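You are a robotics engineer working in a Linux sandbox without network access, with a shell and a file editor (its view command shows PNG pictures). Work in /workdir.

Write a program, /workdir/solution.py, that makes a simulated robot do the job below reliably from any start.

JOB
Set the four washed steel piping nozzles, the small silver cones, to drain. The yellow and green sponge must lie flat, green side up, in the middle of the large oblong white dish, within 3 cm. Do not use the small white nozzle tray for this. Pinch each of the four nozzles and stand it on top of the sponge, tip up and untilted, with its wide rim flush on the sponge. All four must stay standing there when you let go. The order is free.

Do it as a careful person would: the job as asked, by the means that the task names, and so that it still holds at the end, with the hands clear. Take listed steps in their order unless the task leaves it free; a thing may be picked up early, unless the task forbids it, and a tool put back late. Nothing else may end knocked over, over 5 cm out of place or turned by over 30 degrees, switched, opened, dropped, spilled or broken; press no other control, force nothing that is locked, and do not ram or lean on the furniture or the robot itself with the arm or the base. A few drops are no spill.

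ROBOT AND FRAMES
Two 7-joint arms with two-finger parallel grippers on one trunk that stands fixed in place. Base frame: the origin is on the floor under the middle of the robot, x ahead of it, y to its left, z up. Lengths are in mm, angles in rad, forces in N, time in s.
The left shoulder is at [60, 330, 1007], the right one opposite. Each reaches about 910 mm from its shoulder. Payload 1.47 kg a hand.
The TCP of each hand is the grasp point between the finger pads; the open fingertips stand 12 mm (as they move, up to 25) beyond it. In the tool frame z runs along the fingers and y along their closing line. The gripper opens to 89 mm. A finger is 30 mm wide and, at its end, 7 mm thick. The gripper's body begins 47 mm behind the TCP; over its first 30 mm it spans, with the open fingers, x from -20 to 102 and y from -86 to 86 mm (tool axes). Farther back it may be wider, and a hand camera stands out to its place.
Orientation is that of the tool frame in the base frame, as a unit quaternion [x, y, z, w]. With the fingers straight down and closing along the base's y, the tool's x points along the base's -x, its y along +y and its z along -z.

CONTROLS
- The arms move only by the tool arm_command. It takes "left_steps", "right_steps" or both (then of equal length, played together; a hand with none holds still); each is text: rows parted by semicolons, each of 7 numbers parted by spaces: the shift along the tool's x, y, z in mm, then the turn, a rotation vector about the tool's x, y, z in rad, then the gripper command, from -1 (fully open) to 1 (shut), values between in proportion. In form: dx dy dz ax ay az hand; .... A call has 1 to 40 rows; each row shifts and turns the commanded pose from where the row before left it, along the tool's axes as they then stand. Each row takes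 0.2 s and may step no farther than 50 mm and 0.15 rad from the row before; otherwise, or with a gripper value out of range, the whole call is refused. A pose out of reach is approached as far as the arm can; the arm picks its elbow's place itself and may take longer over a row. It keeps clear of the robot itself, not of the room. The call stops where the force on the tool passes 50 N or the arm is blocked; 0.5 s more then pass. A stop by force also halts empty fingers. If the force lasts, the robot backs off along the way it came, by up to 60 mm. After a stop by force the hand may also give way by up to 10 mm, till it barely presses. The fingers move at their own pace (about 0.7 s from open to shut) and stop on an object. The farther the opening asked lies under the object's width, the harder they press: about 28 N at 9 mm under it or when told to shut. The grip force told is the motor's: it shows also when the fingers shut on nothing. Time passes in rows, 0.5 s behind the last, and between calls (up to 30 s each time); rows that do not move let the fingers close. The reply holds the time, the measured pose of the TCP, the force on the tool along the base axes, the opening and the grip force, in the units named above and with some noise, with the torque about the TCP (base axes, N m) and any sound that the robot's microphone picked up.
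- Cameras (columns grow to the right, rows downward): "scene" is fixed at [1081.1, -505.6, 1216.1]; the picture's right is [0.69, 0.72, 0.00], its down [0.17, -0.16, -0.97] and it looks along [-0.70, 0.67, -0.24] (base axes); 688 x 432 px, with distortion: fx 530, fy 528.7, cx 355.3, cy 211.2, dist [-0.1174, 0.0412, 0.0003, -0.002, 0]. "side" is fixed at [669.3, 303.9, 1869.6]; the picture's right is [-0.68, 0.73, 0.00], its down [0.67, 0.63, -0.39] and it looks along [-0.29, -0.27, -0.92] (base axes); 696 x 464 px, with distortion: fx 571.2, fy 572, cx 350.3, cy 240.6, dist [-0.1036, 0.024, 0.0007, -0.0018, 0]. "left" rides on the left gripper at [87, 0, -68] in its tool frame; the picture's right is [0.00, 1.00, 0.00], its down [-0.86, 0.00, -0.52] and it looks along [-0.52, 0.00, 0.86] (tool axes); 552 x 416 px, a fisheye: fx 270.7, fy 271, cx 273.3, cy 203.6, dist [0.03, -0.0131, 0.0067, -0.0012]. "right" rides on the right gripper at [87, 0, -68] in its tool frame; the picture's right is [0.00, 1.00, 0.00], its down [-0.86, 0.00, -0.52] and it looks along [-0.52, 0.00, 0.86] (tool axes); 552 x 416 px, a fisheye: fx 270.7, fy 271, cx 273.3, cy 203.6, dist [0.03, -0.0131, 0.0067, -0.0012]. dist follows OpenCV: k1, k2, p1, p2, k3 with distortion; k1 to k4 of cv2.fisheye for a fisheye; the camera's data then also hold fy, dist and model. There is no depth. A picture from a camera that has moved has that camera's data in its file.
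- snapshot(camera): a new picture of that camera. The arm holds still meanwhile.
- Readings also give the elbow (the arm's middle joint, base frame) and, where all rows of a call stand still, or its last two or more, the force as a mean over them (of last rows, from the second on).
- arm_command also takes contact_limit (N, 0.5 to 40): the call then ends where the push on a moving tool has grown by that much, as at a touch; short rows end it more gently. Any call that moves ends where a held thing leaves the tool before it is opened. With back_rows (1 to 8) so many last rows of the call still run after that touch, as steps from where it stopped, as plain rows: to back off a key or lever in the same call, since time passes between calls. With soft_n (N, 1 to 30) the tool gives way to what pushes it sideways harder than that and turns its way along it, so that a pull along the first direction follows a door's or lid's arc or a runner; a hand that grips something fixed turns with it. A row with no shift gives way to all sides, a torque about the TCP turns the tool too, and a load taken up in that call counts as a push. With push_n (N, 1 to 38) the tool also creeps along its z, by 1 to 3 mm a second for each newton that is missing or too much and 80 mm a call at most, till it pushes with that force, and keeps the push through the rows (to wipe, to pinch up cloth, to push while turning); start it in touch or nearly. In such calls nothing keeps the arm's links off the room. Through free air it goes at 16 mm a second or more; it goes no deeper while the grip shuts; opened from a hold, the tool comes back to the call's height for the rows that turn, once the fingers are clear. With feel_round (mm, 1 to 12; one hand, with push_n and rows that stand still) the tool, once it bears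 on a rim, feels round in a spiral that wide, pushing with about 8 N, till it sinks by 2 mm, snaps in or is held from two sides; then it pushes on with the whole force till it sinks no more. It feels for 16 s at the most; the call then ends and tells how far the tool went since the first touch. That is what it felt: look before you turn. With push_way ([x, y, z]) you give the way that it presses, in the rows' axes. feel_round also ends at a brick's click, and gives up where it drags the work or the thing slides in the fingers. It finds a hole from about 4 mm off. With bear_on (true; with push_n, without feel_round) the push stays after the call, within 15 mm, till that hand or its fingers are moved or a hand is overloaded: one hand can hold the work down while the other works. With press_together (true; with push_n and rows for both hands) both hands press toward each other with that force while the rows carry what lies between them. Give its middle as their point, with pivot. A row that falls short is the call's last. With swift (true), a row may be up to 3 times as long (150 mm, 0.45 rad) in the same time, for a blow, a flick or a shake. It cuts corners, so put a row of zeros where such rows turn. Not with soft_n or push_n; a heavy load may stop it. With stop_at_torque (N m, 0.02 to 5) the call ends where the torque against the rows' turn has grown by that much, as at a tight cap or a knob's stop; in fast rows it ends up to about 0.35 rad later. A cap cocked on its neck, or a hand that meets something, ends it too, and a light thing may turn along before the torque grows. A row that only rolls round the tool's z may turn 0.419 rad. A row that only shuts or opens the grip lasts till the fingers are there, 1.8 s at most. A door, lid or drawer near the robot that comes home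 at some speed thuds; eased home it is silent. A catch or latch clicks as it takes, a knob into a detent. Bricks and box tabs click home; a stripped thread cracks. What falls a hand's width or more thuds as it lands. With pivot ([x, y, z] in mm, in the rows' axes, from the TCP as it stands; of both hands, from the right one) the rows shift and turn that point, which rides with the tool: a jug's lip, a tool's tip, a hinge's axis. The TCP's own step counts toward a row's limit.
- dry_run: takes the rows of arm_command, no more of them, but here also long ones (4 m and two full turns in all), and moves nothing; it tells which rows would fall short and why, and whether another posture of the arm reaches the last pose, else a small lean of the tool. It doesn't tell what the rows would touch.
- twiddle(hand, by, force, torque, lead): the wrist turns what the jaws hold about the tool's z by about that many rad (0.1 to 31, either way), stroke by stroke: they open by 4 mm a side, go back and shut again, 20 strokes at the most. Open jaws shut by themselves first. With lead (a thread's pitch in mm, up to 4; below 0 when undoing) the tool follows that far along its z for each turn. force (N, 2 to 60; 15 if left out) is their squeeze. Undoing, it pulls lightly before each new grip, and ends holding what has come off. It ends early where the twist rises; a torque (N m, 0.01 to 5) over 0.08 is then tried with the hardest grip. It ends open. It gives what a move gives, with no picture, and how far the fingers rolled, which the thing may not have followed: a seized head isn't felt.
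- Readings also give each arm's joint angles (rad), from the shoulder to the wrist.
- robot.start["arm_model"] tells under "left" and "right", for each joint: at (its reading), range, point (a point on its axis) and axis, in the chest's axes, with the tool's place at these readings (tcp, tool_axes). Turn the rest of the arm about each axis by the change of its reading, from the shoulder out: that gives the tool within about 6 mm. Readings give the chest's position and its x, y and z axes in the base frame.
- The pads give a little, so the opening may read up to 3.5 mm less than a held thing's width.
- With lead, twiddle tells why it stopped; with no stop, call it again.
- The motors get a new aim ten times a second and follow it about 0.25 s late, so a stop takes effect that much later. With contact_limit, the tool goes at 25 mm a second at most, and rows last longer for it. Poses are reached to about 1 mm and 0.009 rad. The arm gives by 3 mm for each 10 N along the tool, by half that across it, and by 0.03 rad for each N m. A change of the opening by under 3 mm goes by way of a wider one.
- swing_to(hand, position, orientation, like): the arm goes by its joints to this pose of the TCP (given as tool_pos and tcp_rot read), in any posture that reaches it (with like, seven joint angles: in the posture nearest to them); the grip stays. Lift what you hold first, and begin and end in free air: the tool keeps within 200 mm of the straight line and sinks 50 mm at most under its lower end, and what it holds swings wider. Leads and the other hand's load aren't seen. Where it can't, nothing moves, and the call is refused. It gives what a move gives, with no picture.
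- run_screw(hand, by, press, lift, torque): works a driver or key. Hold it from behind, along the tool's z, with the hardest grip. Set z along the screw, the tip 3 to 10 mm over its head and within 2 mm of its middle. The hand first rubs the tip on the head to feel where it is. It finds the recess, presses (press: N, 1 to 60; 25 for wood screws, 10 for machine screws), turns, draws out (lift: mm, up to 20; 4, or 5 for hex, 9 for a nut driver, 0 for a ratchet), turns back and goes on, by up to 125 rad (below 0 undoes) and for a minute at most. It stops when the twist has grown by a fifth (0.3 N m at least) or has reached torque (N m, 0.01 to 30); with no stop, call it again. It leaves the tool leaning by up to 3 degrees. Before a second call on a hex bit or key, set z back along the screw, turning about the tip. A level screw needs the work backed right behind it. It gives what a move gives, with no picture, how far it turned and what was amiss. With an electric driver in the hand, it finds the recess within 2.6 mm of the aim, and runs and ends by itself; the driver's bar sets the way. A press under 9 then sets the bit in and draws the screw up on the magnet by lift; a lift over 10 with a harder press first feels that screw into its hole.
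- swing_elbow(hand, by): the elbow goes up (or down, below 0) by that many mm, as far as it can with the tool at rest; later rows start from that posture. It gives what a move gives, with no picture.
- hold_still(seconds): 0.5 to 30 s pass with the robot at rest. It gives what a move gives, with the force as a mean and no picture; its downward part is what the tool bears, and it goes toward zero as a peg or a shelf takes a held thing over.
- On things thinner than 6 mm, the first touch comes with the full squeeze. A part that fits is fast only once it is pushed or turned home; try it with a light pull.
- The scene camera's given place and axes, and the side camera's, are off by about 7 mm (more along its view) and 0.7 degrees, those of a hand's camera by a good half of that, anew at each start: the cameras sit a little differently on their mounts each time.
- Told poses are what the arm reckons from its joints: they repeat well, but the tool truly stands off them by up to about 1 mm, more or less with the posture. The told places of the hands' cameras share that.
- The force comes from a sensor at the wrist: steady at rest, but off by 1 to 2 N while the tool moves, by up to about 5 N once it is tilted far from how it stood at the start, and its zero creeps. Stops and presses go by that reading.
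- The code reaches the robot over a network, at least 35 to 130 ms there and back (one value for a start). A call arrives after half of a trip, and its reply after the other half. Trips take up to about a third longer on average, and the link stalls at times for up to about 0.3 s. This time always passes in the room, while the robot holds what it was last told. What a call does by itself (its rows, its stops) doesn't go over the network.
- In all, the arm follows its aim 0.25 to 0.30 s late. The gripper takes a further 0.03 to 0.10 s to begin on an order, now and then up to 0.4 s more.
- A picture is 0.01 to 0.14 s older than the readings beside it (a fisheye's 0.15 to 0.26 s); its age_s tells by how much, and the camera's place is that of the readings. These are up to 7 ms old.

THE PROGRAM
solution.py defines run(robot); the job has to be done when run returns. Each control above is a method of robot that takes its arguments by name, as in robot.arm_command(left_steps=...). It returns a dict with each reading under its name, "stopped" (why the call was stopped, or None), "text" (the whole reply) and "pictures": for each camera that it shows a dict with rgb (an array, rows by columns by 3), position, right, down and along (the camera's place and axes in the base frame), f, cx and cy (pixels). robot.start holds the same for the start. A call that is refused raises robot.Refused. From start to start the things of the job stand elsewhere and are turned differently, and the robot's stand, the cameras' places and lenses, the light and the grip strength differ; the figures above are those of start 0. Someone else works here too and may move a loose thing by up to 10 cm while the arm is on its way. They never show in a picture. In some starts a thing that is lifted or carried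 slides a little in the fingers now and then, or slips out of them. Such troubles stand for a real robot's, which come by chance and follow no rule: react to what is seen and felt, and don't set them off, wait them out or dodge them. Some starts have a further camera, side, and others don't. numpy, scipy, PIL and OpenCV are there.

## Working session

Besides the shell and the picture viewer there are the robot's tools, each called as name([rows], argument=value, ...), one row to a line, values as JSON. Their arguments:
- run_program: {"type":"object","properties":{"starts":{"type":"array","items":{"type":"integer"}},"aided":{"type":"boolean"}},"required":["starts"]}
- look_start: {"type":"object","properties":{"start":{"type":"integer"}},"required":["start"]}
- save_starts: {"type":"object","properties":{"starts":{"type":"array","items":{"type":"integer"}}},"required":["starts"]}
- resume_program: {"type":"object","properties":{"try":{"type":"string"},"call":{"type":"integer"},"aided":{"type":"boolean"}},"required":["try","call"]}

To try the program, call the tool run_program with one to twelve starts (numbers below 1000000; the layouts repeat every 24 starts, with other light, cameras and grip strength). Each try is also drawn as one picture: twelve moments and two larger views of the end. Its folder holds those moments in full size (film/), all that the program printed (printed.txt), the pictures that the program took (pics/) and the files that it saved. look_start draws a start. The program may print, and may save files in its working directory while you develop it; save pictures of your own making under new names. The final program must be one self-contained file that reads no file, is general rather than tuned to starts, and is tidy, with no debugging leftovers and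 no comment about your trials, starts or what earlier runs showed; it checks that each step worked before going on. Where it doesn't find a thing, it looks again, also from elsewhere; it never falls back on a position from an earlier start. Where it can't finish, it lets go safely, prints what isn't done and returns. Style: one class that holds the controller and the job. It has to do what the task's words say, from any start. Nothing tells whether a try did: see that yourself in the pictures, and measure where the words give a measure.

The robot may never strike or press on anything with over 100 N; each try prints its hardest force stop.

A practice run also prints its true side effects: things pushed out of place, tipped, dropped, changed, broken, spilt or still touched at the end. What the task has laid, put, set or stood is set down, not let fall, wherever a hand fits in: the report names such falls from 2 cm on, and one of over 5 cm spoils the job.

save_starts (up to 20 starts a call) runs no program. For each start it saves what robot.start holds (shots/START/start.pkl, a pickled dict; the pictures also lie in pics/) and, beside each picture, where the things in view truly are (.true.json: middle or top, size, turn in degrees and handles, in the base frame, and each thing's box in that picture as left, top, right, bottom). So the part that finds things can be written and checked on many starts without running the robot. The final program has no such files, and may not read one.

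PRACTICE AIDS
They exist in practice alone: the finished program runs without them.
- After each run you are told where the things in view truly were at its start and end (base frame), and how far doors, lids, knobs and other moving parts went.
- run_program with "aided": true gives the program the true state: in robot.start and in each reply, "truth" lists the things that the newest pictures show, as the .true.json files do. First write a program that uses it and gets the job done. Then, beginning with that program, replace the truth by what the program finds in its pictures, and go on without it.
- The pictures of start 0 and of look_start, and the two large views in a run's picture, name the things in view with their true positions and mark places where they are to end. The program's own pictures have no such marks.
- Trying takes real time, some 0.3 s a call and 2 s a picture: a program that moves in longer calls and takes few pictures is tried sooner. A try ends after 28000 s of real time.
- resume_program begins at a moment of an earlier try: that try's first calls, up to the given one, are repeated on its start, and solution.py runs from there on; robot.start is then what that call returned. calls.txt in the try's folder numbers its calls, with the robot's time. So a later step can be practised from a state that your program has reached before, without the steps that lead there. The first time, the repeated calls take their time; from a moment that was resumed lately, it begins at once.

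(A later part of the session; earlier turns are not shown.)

View /workdir/runs/036_start210/film.png

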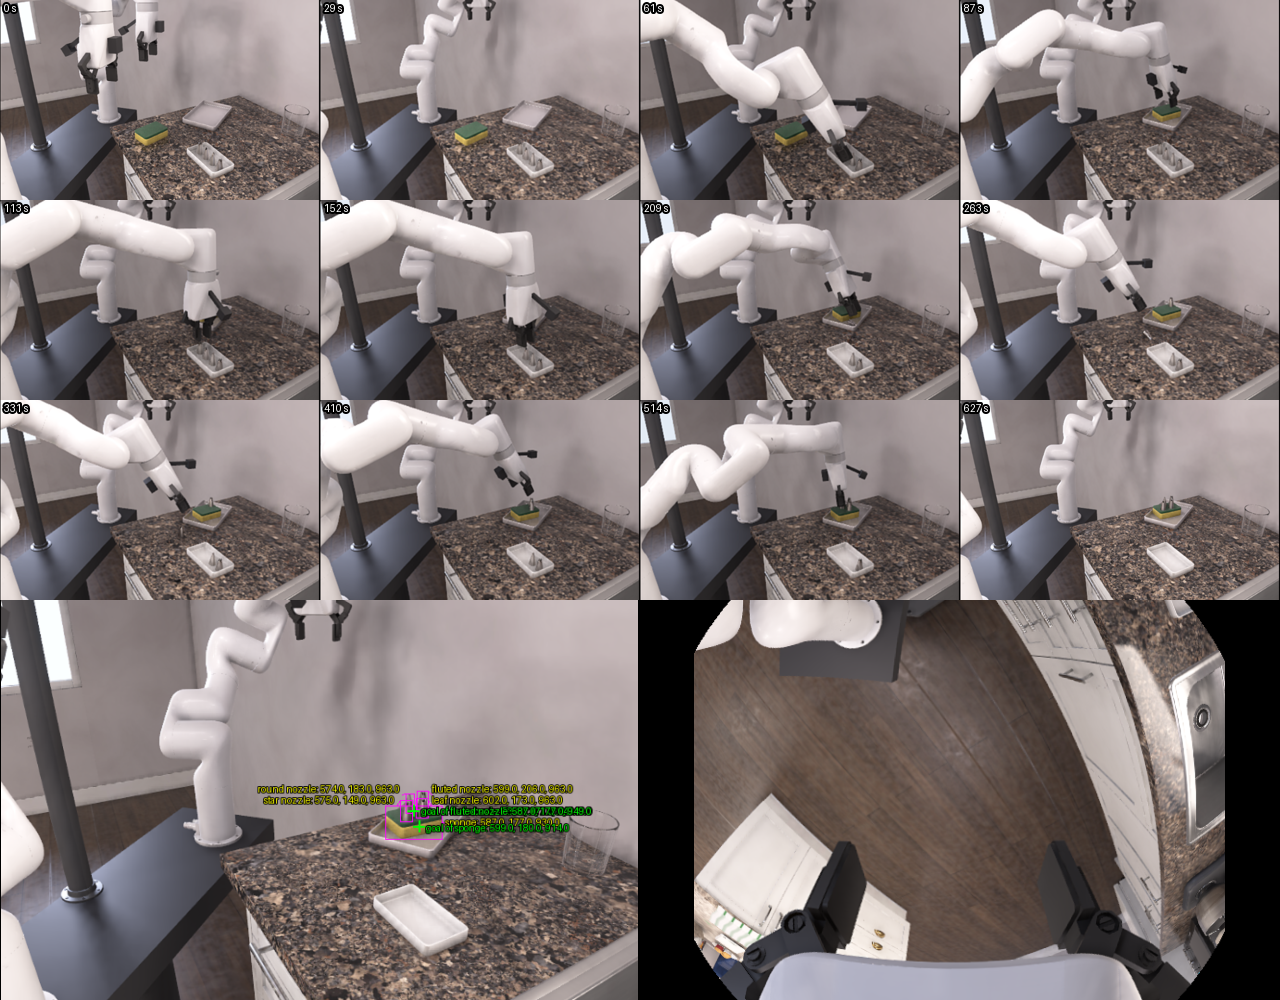

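View /workdir/runs/036_start205/film.png

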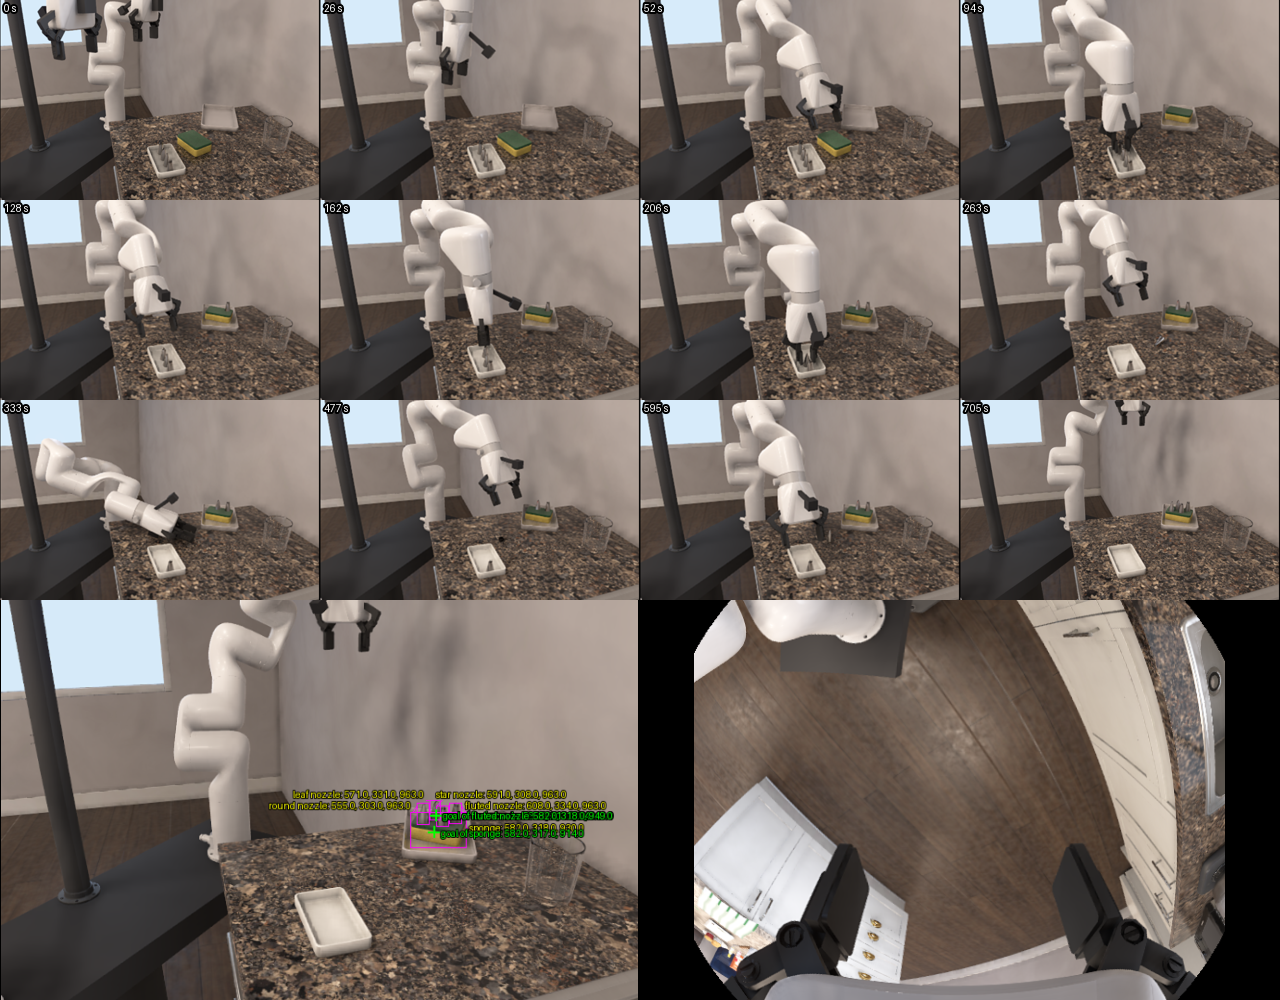

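```bash
cd /workdir && cp solution.py good_036.py && cp -r src src_036 && sed -n 1,420p solution.py
```

```text
"""Lay the sponge in the large dish and stand the four piping nozzles on it.

Lengths are in mm and angles in rad, in the robot's base frame. A pose is an array of the
TCP's x, y and z, the heading (where the camera's side of the hand faces) and the lean of
the fingers that way.
"""
from contextlib import suppress
from itertools import combinations, product
from types import SimpleNamespace as Record

import cv2
import numpy as np
from scipy import ndimage
from scipy.optimize import least_squares
from scipy.spatial.transform import Rotation

UP = np.array([0.0, 0.0, 1.0])
DEG = np.pi / 180
SIDE = {"left": 1, "right": -1}

SPONGE = Record(name="sponge", length=90, width=60, height=32, corner=7)
DISH = Record(name="dish", length=200, width=130, height=20, corner=9)
TRAY = Record(name="nozzle tray", length=130, width=75, height=20, corner=9)
WALL = 4  # thickness of the dish's and the tray's walls and floor
NOZZLE_HEIGHT = 34
NOZZLE_RADIUS = 10.3
NOZZLE_TAPER = 0.21  # radius lost for each mm of height
SPOTS = np.array([(-27, -13.5), (-9, 13.5), (9, -13.5), (27, 13.5)])  # a zigzag leaves the fingers room

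SHOULDER = np.array([60, 330, 1007])
SPAN = 640  # the most that is asked of an arm from its shoulder to its wrist
EASY_POSTURE = [0.5, 0, 0, 1.6, 0, 1.4, 0]
OPEN = 89
PAD_HALF = 15
ROW_TIME = 0.2
ROUNDS = 30
SEARCHES = 3  # how often in a row the counter is searched in vain for a missing nozzle
SEARCH_HEIGHT = 230  # of the camera; it keeps the fingers above a drinking glass
SPARE_LEAN = 12 * DEG  # a nozzle that is set down this tilted settles on its rim by itself
OFF_MIDDLE = 27  # how far from the dish's middle the sponge may be seen to lie
TURNS = np.arange(0, 360, 15) * DEG
# Pinches on a lying nozzle: its tip's turn from the heading in degrees, and its rim's shift along the pads.
HOLDS = (*product((0,), (11, 8, -8, -26, -36)), *product((180,), (-11, -8, 0, 26, 36)),
         *product((78, 90, 102, 258, 270, 282), (-8, 0, 8)))
# Where the left hand's camera surveys the counter from: x, y, z, heading and lean in degrees.
SURVEY = ((430, 60, 1330, -110, 15), (560, -20, 1380, -35, 31), (600, 170, 1300, 45, 20),
          (480, 40, 1200, -40, 50), (500, 40, 1160, 10, -5))


# ---------------------------------------------------------------- geometry

def wrap(angle, period=2 * np.pi):
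    return (angle + period / 2) % period - period / 2


def unit(angle):
    return np.array([np.cos(angle), np.sin(angle), 0.0])


def bearing(vector):
    return np.arctan2(vector[1], vector[0])


def apart(a, b):
    """Level distance between points."""
    return np.linalg.norm(np.subtract(a, b)[..., :2], axis=-1)


def at_height(point, z):
    return np.array([point[0], point[1], z])


def attitude(heading, lean):
    """The tool's axes, as columns."""
    ahead = unit(heading)
    return np.column_stack([np.cos(lean) * ahead + np.sin(lean) * UP,
                            unit(heading - np.pi / 2),
                            np.sin(lean) * ahead - np.cos(lean) * UP])


def level_axes(yaw):
    return np.array([unit(yaw), unit(yaw + np.pi / 2)])


def to_world(box, local):
    """Points given along and across a box, at the height of its top."""
    return box.top + np.asarray(local) @ level_axes(box.yaw)


def to_local(box, points):
    return (points - box.top) @ level_axes(box.yaw).T


def outside(box, points):
    """Level distance of points from a box's outline, below 0 within it."""
    size = box.size
    over = np.abs(to_local(box, points)) - [size.length / 2, size.width / 2] + size.corner
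    return (np.linalg.norm(np.maximum(over, 0), axis=-1)
            + np.minimum(over.max(axis=-1), 0) - size.corner)


def fingertip(opening):
    """How far the fingers reach beyond the TCP: they swing on 55 mm links."""
    return np.sqrt(55 ** 2 - (opening / 2 - 9) ** 2) - 30


def tool_axes(pose):
    return attitude(*pose[3:])


def carried(points, pose):
    """Where points given in the tool's frame are at this pose."""
    return pose[:3] + points @ tool_axes(pose).T


def pose_with(offset, point, heading, lean):
    """The pose that has the offset, given in the tool's frame, at the point."""
    return np.r_[point - attitude(heading, lean) @ offset, heading, lean]


def raised(pose, by):
    return pose + [0, 0, by, 0, 0]


def shoulder(hand):
    return SHOULDER * [1, SIDE[hand], 1]


def twist(hand, pose):
    """How far the heading is turned from straight out along the arm."""
    return wrap(pose[3] - bearing(pose[:3] - shoulder(hand)))


def wrist(hand, pose):
    """The wrist joint: 247 mm behind the TCP and 76 mm off the tool's axis, toward the shoulder."""
    along = tool_axes(pose)[:, 2]
    flange = pose[:3] - 247 * along
    inward = np.cross(along, np.cross(shoulder(hand) - flange, along))
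    return flange + 76 * inward / np.linalg.norm(inward)


def reaches(hand, pose):
    return np.linalg.norm(wrist(hand, pose) - shoulder(hand)) < SPAN and abs(twist(hand, pose)) < 150 * DEG


def leaned_out(hand, pose):
    """The pose with as much more lean as it takes to reach it."""
    while not reaches(hand, pose) and pose[4] < 60 * DEG:
        pose = pose + [0, 0, 0, 0, 2 * DEG]
    return pose


def upright(base, score):
    return Record(base=base, middle=base, axis=UP, fallen=False, score=score)


def fallen(middle, yaw, score):
    """A nozzle that lies with its middle over this point and its tip that way."""
    return Record(base=middle + NOZZLE_RADIUS * UP - NOZZLE_HEIGHT / 2 * unit(yaw), middle=middle,
                  axis=attitude(yaw, -np.arctan(NOZZLE_TAPER))[:, 0], fallen=True, score=score)


def rolled(nozzle, angle):
    """A fallen nozzle after it has rolled by this angle round the apex of its cone."""
    yaw, arm = bearing(nozzle.axis), NOZZLE_RADIUS / NOZZLE_TAPER - NOZZLE_HEIGHT / 2
    return fallen(nozzle.middle + arm * (unit(yaw) - unit(yaw + angle)), yaw + angle, nozzle.score)


def cone_points(nozzle):
    """Rings of points on a nozzle, from its rim to its tip."""
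    across = unit(bearing(nozzle.axis) + np.pi / 2)
    ring = np.outer(np.cos(TURNS), across) + np.outer(np.sin(TURNS), np.cross(nozzle.axis, across))
    return np.vstack([nozzle.base + along * nozzle.axis + (NOZZLE_RADIUS - NOZZLE_TAPER * along) * ring
                      for along in np.linspace(0, NOZZLE_HEIGHT, 6)])


def hand_shape(opening):
    """Points on the fingers and where they close, on their links and on the body, in the tool's frame."""
    half, tip = opening / 2, fingertip(opening)
    points = np.array([
        *product(np.linspace(-PAD_HALF, PAD_HALF, 7), half + np.linspace(-9, 9, 5), tip - np.arange(0, 41, 10)),
        *product((-12, 12), (half + 20, half + 35), (tip - 42, tip - 60)),
        *product(np.linspace(-20, 102, 7), (10, 35, 60, 86), (-47,)),
        *product((-42,), (0, 15, 30), np.arange(-160, -99, 15))])
    return np.vstack([points, points * [1, -1, 1]])


def clearance(things, points):
    """How far the nearest of the points is from the nearest rim, sponge or nozzle."""
    least = np.inf
    for thing in things:
        if hasattr(thing, "axis"):
            along = (points - thing.base) @ thing.axis
            aside = np.linalg.norm(points - thing.base - along[..., None] * thing.axis, axis=-1)
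            aside -= NOZZLE_RADIUS - NOZZLE_TAPER * along
            beyond = np.maximum(along - NOZZLE_HEIGHT, -along)
        else:
            aside = outside(thing, points)
            if thing.size is not SPONGE:
                aside = np.abs(aside + WALL / 2) - WALL / 2
            beyond = 1.5 * (points[..., 2] - thing.top[2])  # heights are known better than places
        least = np.minimum(least, np.maximum(aside, beyond).min(axis=-1))
    return least


def lifted_clear(pose, shape, things, margin):
    while clearance(things, carried(shape, pose)) < margin:
        pose = raised(pose, 4)
    return pose


def pad_height(lean, shift, over):
    """How high the fingers' end is at this shift along the pads when its lowest corner is that far over a floor."""
    return over + PAD_HALF * abs(np.sin(lean)) + shift * np.sin(lean)


def make_grip(footprint, width, shut, play, lean, shift, height, aside=0):
    """A pinch on a thing whose foot is shifted along the pads, aside from their middle and at this
    height under the fingers' end. The offset is the foot in the tool's frame."""
    level = attitude(0, lean)
    offset = [shift, aside, fingertip(width)] - height * UP @ level
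    sole = offset + footprint @ level[:2]
    return Record(lean=lean, offset=offset, load=np.vstack([sole, sole + NOZZLE_RADIUS * UP @ level]),
                  shut=shut, open=width + play)


def nozzle_grip(lean, shift, over):
    rim = NOZZLE_RADIUS * np.array([unit(angle)[:2] for angle in np.arange(0, 360, 30) * DEG])
    height = pad_height(lean, shift, over)
    return make_grip(rim, 2 * (NOZZLE_RADIUS - NOZZLE_TAPER * height), 0, 10, lean, shift, height)


def fallen_grip(turn, lean, shift, play):
    """For a lying nozzle whose tip is turned so from the heading; its foot is under its rim.
    None if the pads would not come down to its widest part."""
    body, height = cone_points(fallen(NOZZLE_HEIGHT / 2 * unit(turn), turn, 0)), pad_height(lean, shift, 1)
    along, _, beyond = ((body - height * UP) @ attitude(0, lean)).T
    between = np.abs(along + shift) < PAD_HALF
    pinched = body[between & (beyond < -1), 1]
    if not len(pinched) or np.ptp(pinched) < np.ptp(body[between, 1]) - 1:
        return None
    grip = make_grip(body[::3, :2], np.ptp(pinched), max(0, np.ptp(pinched) - 10), play, lean, shift, height,
                     (pinched.min() + pinched.max()) / 2)
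    grip.turn, grip.cover = turn, len(pinched) / len(body)
    return grip


def fingertip_touch(heading, lean, shift):
    """No pinch but a touch, with the point of the shut fingers' end that is shifted so along them."""
    return Record(heading=heading, lean=lean, offset=np.array([shift, 0, fingertip(0)]), open=0)


def sponge_grip(lean, over):
    sole = np.array(list(product(np.linspace(-0.5, 0.5, 9) * SPONGE.length,
                                 np.linspace(-0.5, 0.5, 7) * SPONGE.width)))
    shift = -13 * np.tan(lean)
    return make_grip(sole, SPONGE.width, SPONGE.width - 10, 20, lean, shift, pad_height(lean, shift, over))


# ---------------------------------------------------------------- hand camera

def remount(view, mount):
    """Set a view's camera pose from the told one and the mount's error (shift, turn)."""
    view.eye = view.told_eye + view.told_axes @ mount[:3]
    view.axes = view.told_axes @ Rotation.from_rotvec(mount[3:]).as_matrix()


def make_view(picture, pose, opening, mount, load=None):
    """A fisheye picture with its camera and a mask of what the hand and its load leave free."""
    rgb = np.asarray(picture["rgb"], np.float32)
    axes = np.column_stack([picture["right"], picture["down"], picture["along"]])
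    view = Record(rgb=rgb, grey=rgb.mean(axis=2), dist=np.array(picture["dist"], float),
                  focal=np.array([picture["f"], picture["fy"]]),
                  middle=np.array([picture["cx"], picture["cy"]]),
                  told_eye=np.array(picture["position"], float),
                  told_axes=Rotation.from_matrix(axes).as_matrix())
    remount(view, mount)
    rows, columns = np.indices(rgb.shape[:2])
    off_axis = np.hypot(columns - view.middle[0], rows - view.middle[1]) / view.focal[0]
    view.free = (off_axis < 1.05).astype(np.float32)
    half, tip = opening / 2, fingertip(opening)
    parts = [((-24, 24), (-70, 70), (-75, -48))]
    for side in (1, -1):
        parts.append(((-16, 16), (side * (half - 1), side * (half + 11)), (tip - 42, tip + 1)))
        parts.append(((-12, 12), (side * (half - 1), side * (half + 35)), (-70, tip - 38)))
    for part in parts:
        hide(view, carried(np.array(list(product(*part))), pose), 1 if load is None else 8)
    if load is not None:
        hide(view, np.vstack([carried(load, raised(pose, by)) for by in (-8, NOZZLE_HEIGHT)]), 6)
    return view


def hide(view, points, margin=1):
    """Mark what lies behind the points' hull, grown by so many pixels, as unseen."""
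    hull = cv2.convexHull(project(view, points).astype(np.int32))
    cv2.fillConvexPoly(view.free, hull, 0)
    cv2.polylines(view.free, [hull], True, 0, 2 * margin)


def distort(view, angle):
    return angle * (1 + angle ** 2 * np.polyval(view.dist[::-1], angle ** 2))


def project(view, points):
    seen = (points - view.eye) @ view.axes
    aside = np.maximum(np.hypot(seen[..., 0], seen[..., 1]), 1e-9)
    scale = distort(view, np.minimum(np.arctan2(aside, seen[..., 2]), 1.6)) / aside
    return view.middle + view.focal * seen[..., :2] * scale[..., None]


def sample(image, pixels):
    """The image's values at a two-dimensional array of pixels."""
    return cv2.remap(image, pixels.astype(np.float32), None, cv2.INTER_LINEAR)


def level_grid(middle, reach, step):
    """A square grid of points on a level plane: rows run along y, columns along x."""
    ticks = np.arange(-reach, reach + step / 2, step)
    x, y = np.meshgrid(ticks, ticks)
    return np.stack([x, y, np.zeros_like(x)], axis=-1) + middle


def cast(eye, points, z):
    """Where the rays from the eye through the points meet the level z."""
    rays = points - eye
    return eye + rays * ((z - eye[2]) / rays[..., 2:])


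def landmarks(view):
    """SIFT features of the view, redrawn as if looking straight down: camera rays, descriptors."""
    depth, reach = 300, 380
    grid = level_grid(view.eye - UP * depth, reach, 1)
    pixels = project(view, grid)
    free = cv2.erode((sample(view.free, pixels) > 0.99).astype(np.uint8), np.ones((9, 9)))
    grey = sample(view.grey, pixels)
    grey = np.clip(grey * 110 / np.median(grey[free > 0]), 0, 255).astype(np.uint8)
    keys, descriptors = cv2.SIFT_create(3000, enable_precise_upscale=True).detectAndCompute(grey, free)
    rays = np.array([(key.pt[0] - reach, key.pt[1] - reach, -depth) for key in keys])
    return rays.reshape(-1, 3) @ view.axes, descriptors


def calibrate(views):
    """The mount error and counter height that make the counter's grain agree in all views."""
    marks = [landmarks(view) for view in views]
    pairs = []
    for (a, (rays_a, desc_a)), (b, (rays_b, desc_b)) in combinations(zip(views, marks), 2):
        if min(len(rays_a), len(rays_b)) < 2:
            continue
        good = [best for best, second in cv2.BFMatcher().knnMatch(desc_a, desc_b, k=2)
                if best.distance < 0.7 * second.distance]
        pairs.append((a, rays_a[[m.queryIdx for m in good]], b, rays_b[[m.trainIdx for m in good]]))
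    if not pairs:
        return None

    def gaps(guess):
        for view in views:
            remount(view, guess[:6])
        return np.concatenate([(cast(a.eye, a.eye + rays_a @ a.axes.T, guess[6])
                                - cast(b.eye, b.eye + rays_b @ b.axes.T, guess[6]))[:, :2]
                               for a, rays_a, b, rays_b in pairs])

    def agreeing(guess, within):
        return np.linalg.norm(gaps(guess), axis=1) < within

    heights = np.arange(500, min(view.eye[2] for view in views) - 100, 5)
    guess = max((np.r_[np.zeros(6), z] for z in heights), key=lambda g: agreeing(g, 12).sum())
    likely = np.array([4, 4, 4, 0.007, 0.007, 0.007])
    for within in (20, 4, 2):
        kept = agreeing(guess, within)
        if kept.sum() < 60:
            return None
        guess = least_squares(lambda g: np.r_[gaps(g)[kept].ravel(), 3 * g[:6] / likely], guess,
                              loss="soft_l1", x_scale=np.r_[likely, 4]).x
    for view in views:
        remount(view, guess[:6])
    return guess[:6], guess[6]


# ---------------------------------------------------------------- sponge, dish and tray

def greenness(view):
    red, green, blue = np.log(cv2.GaussianBlur(view.rgb, (0, 0), 0.8) + 8).transpose(2, 0, 1)
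    return np.minimum(green - red, green - blue)


def shade(view, size):
    """An image in which a box of this kind stands out from what lies around it."""
    return greenness(view) if size is SPONGE else np.log(view.grey + 15)


def outline(size):
    """Points on the straight sides of a box and their outward normals, in its own axes."""
    points, normals = [], []
    for normal in ((1, 0), (0, 1), (-1, 0), (0, -1)):
        out, along = (size.length, size.width) if normal[0] else (size.width, size.length)
        span = along / 2 - size.corner - 2
        for offset in np.linspace(-span, span, int(span / 2)):
            points.append(np.multiply(normal, out / 2) + np.multiply(normal[::-1], offset))
            normals.append(normal)
    return np.array(points), np.array(normals, float)


def fit_box(views, guess, windows=(9, 5, 3)):
    """Move a box until its silhouette lies on edges; support is the share of it that does."""
    box = Record(size=guess.size, top=guess.top.copy(), yaw=guess.yaw, support=0.0)
    local, local_normals = outline(box.size)
    levers = local[:, 0] * local_normals[:, 1] - local[:, 1] * local_normals[:, 0]
    slopes = np.column_stack([local_normals, levers / 50, np.ones(len(local))])
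    wall = 6 if box.size is SPONGE else box.size.height - 3
    images = [shade(view, box.size) for view in views]
    for window in windows:
        offsets = np.arange(-window - 2, window + 2.1, 0.25)
        normals = local_normals @ level_axes(box.yaw)
        rows, shifts, strengths = [], [], []
        for view, image in zip(views, images):
            points = to_world(box, local)
            points[np.sum((view.eye - points) * normals, axis=1) > 0] -= UP * wall
            lines = points[:, None] + normals[:, None] * offsets[:, None]
            seen = sample(view.free, project(view, lines)).min(axis=1) > 0.99
            profile = np.mean([sample(image, project(view, lines + np.cross(UP, normals)[:, None] * s))
```

```bash
cd /workdir && sed -n 420,800p solution.py
```

```text
            profile = np.mean([sample(image, project(view, lines + np.cross(UP, normals)[:, None] * s))
                               for s in (-3, -1, 1, 3)], axis=0)
            fall = (profile[:, :-10] - profile[:, 10:])[seen]
            rows.append(slopes[seen])
            shifts.append(offsets[5:-5][fall.argmax(axis=1)])
            strengths.append(fall.max(axis=1))
        rows, shifts, strengths = map(np.concatenate, (rows, shifts, strengths))
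        strong = strengths > 0.06
        if strong.sum() < len(local) / 3:
            return box
        weights = np.clip(strengths / np.median(strengths[strong]), 0, 1) ** 2 * strong
        change = least_squares(lambda c: np.r_[(rows @ c - shifts) * weights, 0.1 * c[:3], c[3]],
                               np.zeros(4), loss="soft_l1", f_scale=0.3).x
        box.top, box.yaw = to_world(box, change[:2]), box.yaw + change[2] / 50
    on_edge = strong & (np.abs(rows @ change - shifts) < 1.3)
    if abs(change[3]) < 3 and np.abs(rows[on_edge, :2]).sum(axis=0).min() >= 5:
        box.support = on_edge.mean()
    return box


def sponge_guesses(view, z):
    step = 1.5
    grid = level_grid(at_height(view.eye, z), 1.3 * (view.eye[2] - z), step)
    green = sample(greenness(view) * view.free, project(view, grid)) > 0.18
    green = cv2.morphologyEx(green.astype(np.uint8), cv2.MORPH_OPEN, np.ones((5, 5)))
    for contour in cv2.findContours(green, cv2.RETR_EXTERNAL, cv2.CHAIN_APPROX_SIMPLE)[0]:
        if 0.6 < cv2.contourArea(contour) * step ** 2 / (SPONGE.length * SPONGE.width) < 1.6:
            (x, y), (a, b), angle = cv2.minAreaRect(contour)
            yield Record(size=SPONGE, top=grid[0, 0] + [x * step, y * step, 0],
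                         yaw=angle * DEG + (a < b) * np.pi / 2)


def white_guesses(view, z, size):
    """Rectangles of this size that are brighter than what is around and end at their corners."""
    step = 3
    grid = level_grid(at_height(view.eye, z), 1.2 * (view.eye[2] - z) + 30, step)
    pixels = project(view, grid)
    light = sample(cv2.GaussianBlur(shade(view, size), (0, 0), 1), pixels)
    light = cv2.morphologyEx(light, cv2.MORPH_OPEN, np.ones((2, 2)))
    layers = np.dstack([light, sample(view.free, pixels)])
    half = np.round(np.array([size.width, size.length]) / 2 / step).astype(int)
    middle = (len(grid) - 1) / 2
    found = []
    for degrees in range(0, 180, 3):
        turn = cv2.getRotationMatrix2D((middle, middle), degrees, 1)
        turned, free = cv2.warpAffine(layers, turn, light.shape).transpose(2, 0, 1)
        score = 0
        for axis, sign in product((0, 1), (1, -1)):
            along = 1 - axis
            fall = np.roll(turned, sign, axis) - np.roll(turned, -sign, axis)
            fall = np.clip(fall, -0.5, 0.5) * np.roll(free, 2, axis) * np.roll(free, -2, axis)
            side = np.maximum(ndimage.uniform_filter1d(fall, 2 * half[along] - 3, along), 0)
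            stub = np.maximum(ndimage.uniform_filter1d(fall, 11, along) - 0.15, 0)
            overrun = np.roll(stub, half[along] + 7, along) + np.roll(stub, -half[along] - 7, along)
            score = score + np.roll(side - overrun, -sign * half[axis], axis)
        row, column = np.unravel_index(score.argmax(), score.shape)
        offset = (np.array([column, row]) - middle) * step @ level_axes(degrees * DEG)
        found.append(Record(size=size, top=grid.mean(axis=(0, 1)) + offset, yaw=degrees * DEG,
                            score=score.max()))
    return [guess for guess in distinct(found, "top", 10)[:3] if guess.score > 0.8]


def distinct(things, place, spacing):
    """The things, best first, without those that a better one stands close to."""
    kept = []
    for thing in sorted(things, key=lambda t: -t.score):
        if all(apart(getattr(thing, place), getattr(other, place)) > spacing for other in kept):
            kept.append(thing)
    return kept


def without(views, boxes, whole):
    """Copies of the views in which the boxes' edges and walls, or all of them, count as unseen."""
    corners = np.array([(1, 1), (1, -1), (-1, -1), (-1, 1), (1, 1)])
    views = [Record(**{**vars(view), "free": view.free.copy()}) for view in views]
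    for view, box, side in product(views, boxes, range(4)):
        ends, half = corners[side:side + 2], np.array([box.size.length, box.size.width]) / 2
        top = to_world(box, np.vstack([ends * (half + 1), ends * (half - WALL - 1) * (not whole)]))
        turned_away = (view.eye - top[0]) @ (top.mean(axis=0) - box.top) < 0
        depth = 0 if box.size is SPONGE and turned_away else box.size.height - WALL * turned_away
        hide(view, np.vstack([top, top - UP * depth]))
    return views


def find_box(views, last, z, others):
    """The box, at its last place or elsewhere beside the others with its top at the height z, or None."""
    fits = [] if last.top is None else [fit_box(views, last)]
    if not fits or fits[0].support < 0.8:
        for view in without(views, others, True):
            guesses = sponge_guesses(view, z) if last.size is SPONGE else white_guesses(view, z, last.size)
            fits += [fit_box(views, guess) for guess in guesses]
    fits = [box for box in fits if box.support > 0.55 and all(outside(other, box.top) > 0 for other in others)]
    return max(fits, key=lambda box: box.support, default=None)


def sponge_stays(view, sponge, nozzles):
    """Whether the view is green where the sponge should be, and only there, as far as it shows."""
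    for nozzle in nozzles:
        hide(view, cone_points(nozzle), 8)
    grid = level_grid(sponge.top, 75, 2)
    pixels = project(view, grid)
    green, gap = sample(greenness(view), pixels) > 0.15, outside(sponge, grid)
    wrong = np.where(green, gap > 10, gap < -4) & (sample(view.free, pixels) > 0.99)
    return wrong.sum() < 25


# ---------------------------------------------------------------- nozzles

def disc(diameter):
    return cv2.getStructuringElement(cv2.MORPH_ELLIPSE, (diameter, diameter))


def dark_tips(view, floor):
    """Nozzles standing at the height floor, by their tips' holes: black, or small and in a bright ring."""
    step, z = 0.5, floor + NOZZLE_HEIGHT - 1
    grid = level_grid(at_height(view.eye, z), 0.45 * (view.eye[2] - z), step)
    pixels = project(view, grid)
    light = blur(sample(view.rgb[..., 1], pixels), 1) + 3
    ground = cv2.morphologyEx(light, cv2.MORPH_CLOSE, disc(31))
    ring = np.abs(np.linalg.norm(level_grid(0 * UP, 2, step), axis=-1) - 2) < 0.3
    ringed = cv2.erode(light, ring.astype(np.uint8)) - light > 0.21 * ground
    free = cv2.erode(sample(view.free, pixels), disc(9), borderValue=0) > 0.99
    tips = []
    for dark, share in ((light < 0.25 * ground, 0.35), (light < 0.4 * ground, 0.35), (ringed, 0.8)):
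        labels, count = ndimage.label(cv2.dilate(dark.astype(np.uint8), disc(5)))
        for label in range(1, count + 1):
            hole = (labels == label) & dark
            middle, radius = cv2.minEnclosingCircle(grid[hole][:, :2].astype(np.float32))
            around = np.abs(apart(grid[..., :2], middle) - radius - 2) < 1
            if (free[hole].all() and radius < 7 and light[hole].min() < share * np.percentile(light[around], 30)
                    and all(apart(middle, tip.base[:2]) > 10 for tip in tips)):
                tips.append(upright(at_height(middle, floor), -apart(middle, view.eye[:2])))
    return tips


def blur(image, sigma):
    return cv2.GaussianBlur(image.astype(np.float32), (0, 0), sigma)


def detail(image, mask, fine, coarse):
    """What is between the two sizes in the masked part of an image."""
    return (blur(image, fine) - blur(image * mask, coarse) / (blur(mask, coarse) + 1e-3)) * mask


def correlate(image, kernel):
    return cv2.filter2D(image.astype(np.float32), -1, kernel.astype(np.float32),
                        borderType=cv2.BORDER_CONSTANT)


def peaks(score, least):
    return zip(*np.nonzero((score > least) & (score == ndimage.maximum_filter(score, 15))))


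def redrawn(views, grid, colour=(1 / 3, 1 / 3, 1 / 3)):
    """Each view's logarithmic brightness in a colour on the grid, and where the view shows the grid."""
    pixels = [project(view, grid) for view in views]
    return (np.array([np.log(sample(view.rgb, at) @ colour + 10) for view, at in zip(views, pixels)]),
            np.array([cv2.erode(sample(view.free, at), disc(5)) > 0.99 for view, at in zip(views, pixels)]))


def line_field(views, grid):
    """The lines that the views show on the grid: their normals with the angle doubled, and their strength."""
    doubled = 0
    for colour in ((0.5, 0.5, 0), (0, 0, 1)):
        lights, seen = redrawn(views, grid, colour)
        dy, dx = (np.array([detail(slope, mask, 0.7, 3) for slope, mask in zip(slopes, seen)])
                  for slopes in np.gradient(lights, axis=(1, 2)))
        doubled = doubled + (dx + 1j * dy) ** 2 / 2
    doubled /= (np.abs(doubled) + 0.02 ** 2) * np.maximum(seen.sum(axis=0), len(views) / 2)
    return doubled.sum(axis=0), np.abs(doubled).sum(axis=0)


def streaked_cones(views, boxes, middle, reach):
    """Nozzles lying at the middle's height, by the streaks of light that run from their rims to their
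    tips and, on the boxes' plain ground, by their outlines."""
    step, half = 0.75, NOZZLE_HEIGHT / 2
    grid = level_grid(middle, reach, step)
    lines, strength = line_field(without(views, boxes, False), grid + UP * NOZZLE_RADIUS)
    plain = np.any([outside(box, grid) < 0 for box in boxes], axis=0)
    yaws, scores = np.arange(0, 360, 6) * DEG, []
    for yaw in yaws:
        along, across = (level_grid(0 * UP, 33, step) @ level_axes(yaw).T).transpose(2, 0, 1)
        radius = NOZZLE_RADIUS + 0.7 - NOZZLE_TAPER * (along + half)
        body = (np.abs(along - 2) < half - 2) & (np.abs(across) < radius)
        edge = (np.abs(along + 1) < half - 3) & (np.abs(np.abs(across) - radius - 0.5) < 1.2)
        rim = (np.abs(along + half - 1) < 2.5) & (np.abs(across) < 8)
        ends = (np.abs(np.abs(along) - half - 9) < 6) & (np.abs(across) < 7)
        streak = -np.exp(2j * (yaw - np.arctan2(across * NOZZLE_TAPER, radius) * (body | edge)))
        zones = [zone & side for zone in (body, edge) for side in (across < 0, across > 0)] + [rim, ends]
        *fits, on_rim, beyond = (correlate(lines.real, streak.real * zone) + correlate(lines.imag, streak.imag * zone)
                                 for zone in zones)
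        flanks = [2 * fit - correlate(strength, zone) for fit, zone in zip(fits, zones[:2])]
        scores.append((sum(flanks) / 2 + np.minimum(*flanks) - 2 * on_rim - np.maximum(beyond, 0)) / body.sum()
                      + plain * (2 * np.minimum(*fits[2:]) / edge.sum() - 0.1))
    best, yaw = np.max(scores, axis=0), yaws[np.argmax(scores, axis=0)]
    return [fallen(grid[at], yaw[at], best[at]) for at in peaks(best, -0.1)]


def gaps_in_grain(views, middle, reach):
    """Nozzles standing on the counter, as round patches where the views disagree on its grain."""
    step = 0.75
    grid = level_grid(middle, reach, step)
    lights, seen = redrawn(views, grid)
    smooth = np.array([blur(light, 2) for light in lights])
    glare = smooth > np.where(seen, smooth, np.inf).min(axis=0) + 1
    seen &= ~np.array([cv2.dilate(cv2.erode(mask.astype(np.uint8), disc(13)), disc(25)) > 0 for mask in glare])
    grains = [detail(light, mask, 1.2, 3.5) for light, mask in zip(lights, seen)]
    agreement, pairs = np.zeros((2, *grid.shape[:2]))
    for (a, seen_a), (b, seen_b) in combinations(zip(grains, seen), 2):
        both = seen_a & seen_b
        agreement += both * blur(2 * a * b, 2.5) / (blur((a * a + b * b) * both, 2.5) + 0.002)
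        pairs += both
    radius = np.linalg.norm(level_grid(0 * UP, 27, step), axis=-1)
    zones = [zone / zone.sum() for zone in (radius < NOZZLE_RADIUS, np.abs(radius - 21) < 6)]
    shares = [correlate(pairs > 0, zone) for zone in zones]
    inner, outer = (correlate(agreement / np.maximum(pairs, 1), zone) / np.maximum(share, 0.3)
                    for zone, share in zip(zones, shares))
    score = (outer - inner) * (shares[0] > 0.6) * (outer > 0.55)
    return [upright(grid[at], score[at]) for at in peaks(score, 0.4)]


def nozzles_seen(views, boxes, middle, reach):
    """All nozzles that the views show around a point of the counter; the sponge is the first box."""
    def floor(point):
        box = next((box for box in boxes if outside(box, point) < 0), None)
        return counter if box is None else box.top[2] if box.size is SPONGE else counter + WALL

    counter = middle[2]
    gaps = [gap for gap in gaps_in_grain(without(views, boxes, True), middle, reach + 20)
            if floor(gap.base) == counter]
    lying, standing = [], [gap for gap in gaps if gap.score > 0.55]
    for z in (counter + WALL, boxes[0].top[2]):
        for cone in streaked_cones(views, boxes, at_height(middle, z), reach):
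            under = floor(cone.middle)
            in_gap = under == counter and any(apart(cone.middle, gap.middle) < 18 for gap in gaps)
            if abs(under - z) <= WALL + 1 and (cone.score > 0.28 or in_gap):
                lying.append(fallen(at_height(cone.middle, under), bearing(cone.axis), cone.score))
        standing += [tip for view in views for tip in dark_tips(view, z) if floor(tip.base) == z
                     and all(abs(outside(box, tip.base)) > (6 if box.size is SPONGE else 10) for box in boxes)
                     and all(apart(tip.base, view.eye) < apart(tip.base, other.eye) + 15 for other in views)]
    lying = distinct(lying, "middle", 18)
    standing = [nozzle for nozzle in distinct(standing, "middle", 15)
                if clearance(lying, nozzle.base[None] + UP * NOZZLE_RADIUS) > 6]
    return [nozzle for nozzle in lying + standing if apart(nozzle.middle, middle) < reach]


# ---------------------------------------------------------------- the job

class Job:
    """Works in rounds: look, move one thing, look again. A step that fails raises RuntimeError."""

    def __init__(self, robot):
        self.robot = robot
        self.readings = robot.start
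        self.hand = "right"
        self.opening = OPEN
        self.grip = None
        self.mounts = {}
        self.counter = None
        self.sponge, self.dish, self.tray = (Record(size=size, top=None, yaw=0.0)
                                             for size in (SPONGE, DISH, TRAY))
        self.on_sponge, self.in_tray, self.strays = [], [], []
        self.sponge_home = None
        self.let_go_at = None
        self.attempts = []
        self.vain_searches = 0
        self.balked = None

    # ---- moving

    def reading(self, name):
        return self.readings[f"{self.hand}_{name}"]

    def axes(self):
        return Rotation.from_quat(self.reading("tcp_rot")).as_matrix()

    def pose(self):
        axes = self.axes()
        return np.r_[self.reading("tool_pos"), np.arctan2(axes[0, 1], -axes[1, 1]),
                     np.arctan2(axes[2, 0], -axes[2, 2])]

    def unwound(self, pose):
        """The pose with its heading counted so that turns between poses spare the wrist's stop."""
        outward = bearing(pose[:3] - shoulder(self.hand))
        return np.r_[pose[:3], outward + twist(self.hand, pose), pose[4]]

    def command(self, *poses, speed=200, opening=None, rest=0, **options):
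        """Go through the poses in straight lines; returns why the arm stopped early, if it did."""
        self.opening = self.opening if opening is None else opening
        last, axes, rows = self.unwound(self.pose()), self.axes(), []
        for goal in map(self.unwound, poses):
            count = max(np.linalg.norm((goal - last)[:3]) / (speed * ROW_TIME),
                        np.linalg.norm((goal - last)[3:]) / 0.13)
            for pose in np.linspace(last, goal, int(count) + 2)[1:]:
                turn = Rotation.from_matrix(axes.T @ tool_axes(pose)).as_rotvec()
                rows.append([*(pose - last)[:3] @ axes, *turn])
                last, axes = pose, tool_axes(pose)
        rows = [" ".join(f"{value:.4f}" for value in (*row, 1 - 2 * self.opening / OPEN))
                for row in rows + [[0] * 6] * rest]
        for first in range(0, len(rows), 40):
            steps = {f"{self.hand}_steps": ";".join(rows[first:first + 40])}
            self.readings = self.robot.arm_command(**steps, **options)
            if self.readings["stopped"]:
                break
        return self.readings["stopped"]

    def move(self, *poses, **options):
        """A move that has to arrive, with what is held still in the fingers."""
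        stopped = self.command(*poses, **options)
        if stopped and not self.grip and "left the tool" in stopped:
            stopped = self.command(*poses, **options)
        self.check_hold()
        if stopped or (poses and np.linalg.norm((self.pose() - poses[-1])[:3]) > 5):
            raise RuntimeError(f"the {self.hand} hand did not arrive: {stopped or 'out of reach'}")

    def check_hold(self):
        if self.grip and (self.reading("gripper_force") < 0.7 or self.reading("opening") < 1.2):
            self.grip, self.let_go_at = None, self.pose()[:3]
            raise RuntimeError("nothing is between the fingers")

    def fly(self, goal, **options):
        """Take the empty hand to a pose, passing high over the things unless it is near."""
        start = self.pose()
        z = max(start[2], goal[2], self.counter + 130 if apart(start, goal) > 80 else 0)
        z = max(lifted_clear(raised(pose, z - pose[2]), hand_shape(OPEN), self.things(), 8)[2]
                for pose in np.linspace(self.unwound(start), self.unwound(goal), 12))
        corners = [leaned_out(self.hand, raised(pose, z - pose[2])) for pose in (start, goal)
                   if z > pose[2] + 3]
        self.move(*corners, leaned_out(self.hand, goal), **options)

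    def park(self):
        start, side = self.pose(), SIDE[self.hand]
        self.command(raised(start, 20) - np.r_[80 * tool_axes(start)[:, 2], 0, 0],
                     np.array([300, 470 * side, 1250, -100 * DEG * side, 0]), opening=OPEN)

    def rise(self, z, speed):
        """Go up to the height z, veering away from the shoulder's stop if the arm is near it."""
        pose, turn = self.pose(), self.reading("joint angles")[0]
        veer = (abs(turn) > 2.9) * 0.5 * unit(bearing(pose[:3] - shoulder(self.hand)) - np.sign(turn) * np.pi / 2)
        if pose[2] < z:
            self.command(leaned_out(self.hand, pose + (z - pose[2]) * np.r_[UP + veer, 0, 0]), speed=speed)

    def untwist(self):
        """Undo the winding of the shoulder's joints against each other, which runs them into their stops."""
        if abs(self.reading("joint angles")[2]) > 0.7:
            self.rise(self.counter + 220, 150)
            with suppress(self.robot.Refused):
                if self.pose()[2] > self.counter + 150:
                    self.readings = self.robot.swing_to(hand=self.hand, position=self.reading("tool_pos"),
                                                        orientation=self.reading("tcp_rot"), like=EASY_POSTURE)

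    def use(self, hand):
        if hand != self.hand:
            self.park()
            self.hand = hand
        if hand not in self.mounts:
            self.survey()

    def best_hand(self):
        """The hand that has to stretch least for what is still to do, unless it has just found no grip."""
        def effort(hand):
            sources = [nozzle.base for nozzle in self.in_tray + self.strays]
            if not sources and len(self.on_sponge) < len(SPOTS):
                sources = to_world(self.tray, [(-45, 0), (45, 0)])
            return (max(720, apart(self.dish.top, shoulder(hand)) - 30,
                        *(apart(source, shoulder(hand)) for source in sources))
                    + 25 * (hand != self.hand))
        return min((hand for hand in SIDE if hand != self.balked), key=effort)

    # ---- looking

    def things(self, but=None):
        return [thing for thing in (self.sponge, self.dish, self.tray, *self.on_sponge,
                                    *self.in_tray, *self.strays) if thing is not but]

    def view(self):
        picture = self.robot.snapshot(camera=self.hand)["pictures"][self.hand]
        return make_view(picture, self.pose(), self.reading("opening"),
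                         self.mounts.get(self.hand, np.zeros(6)), self.grip and self.grip.load)

    def camera(self):
```

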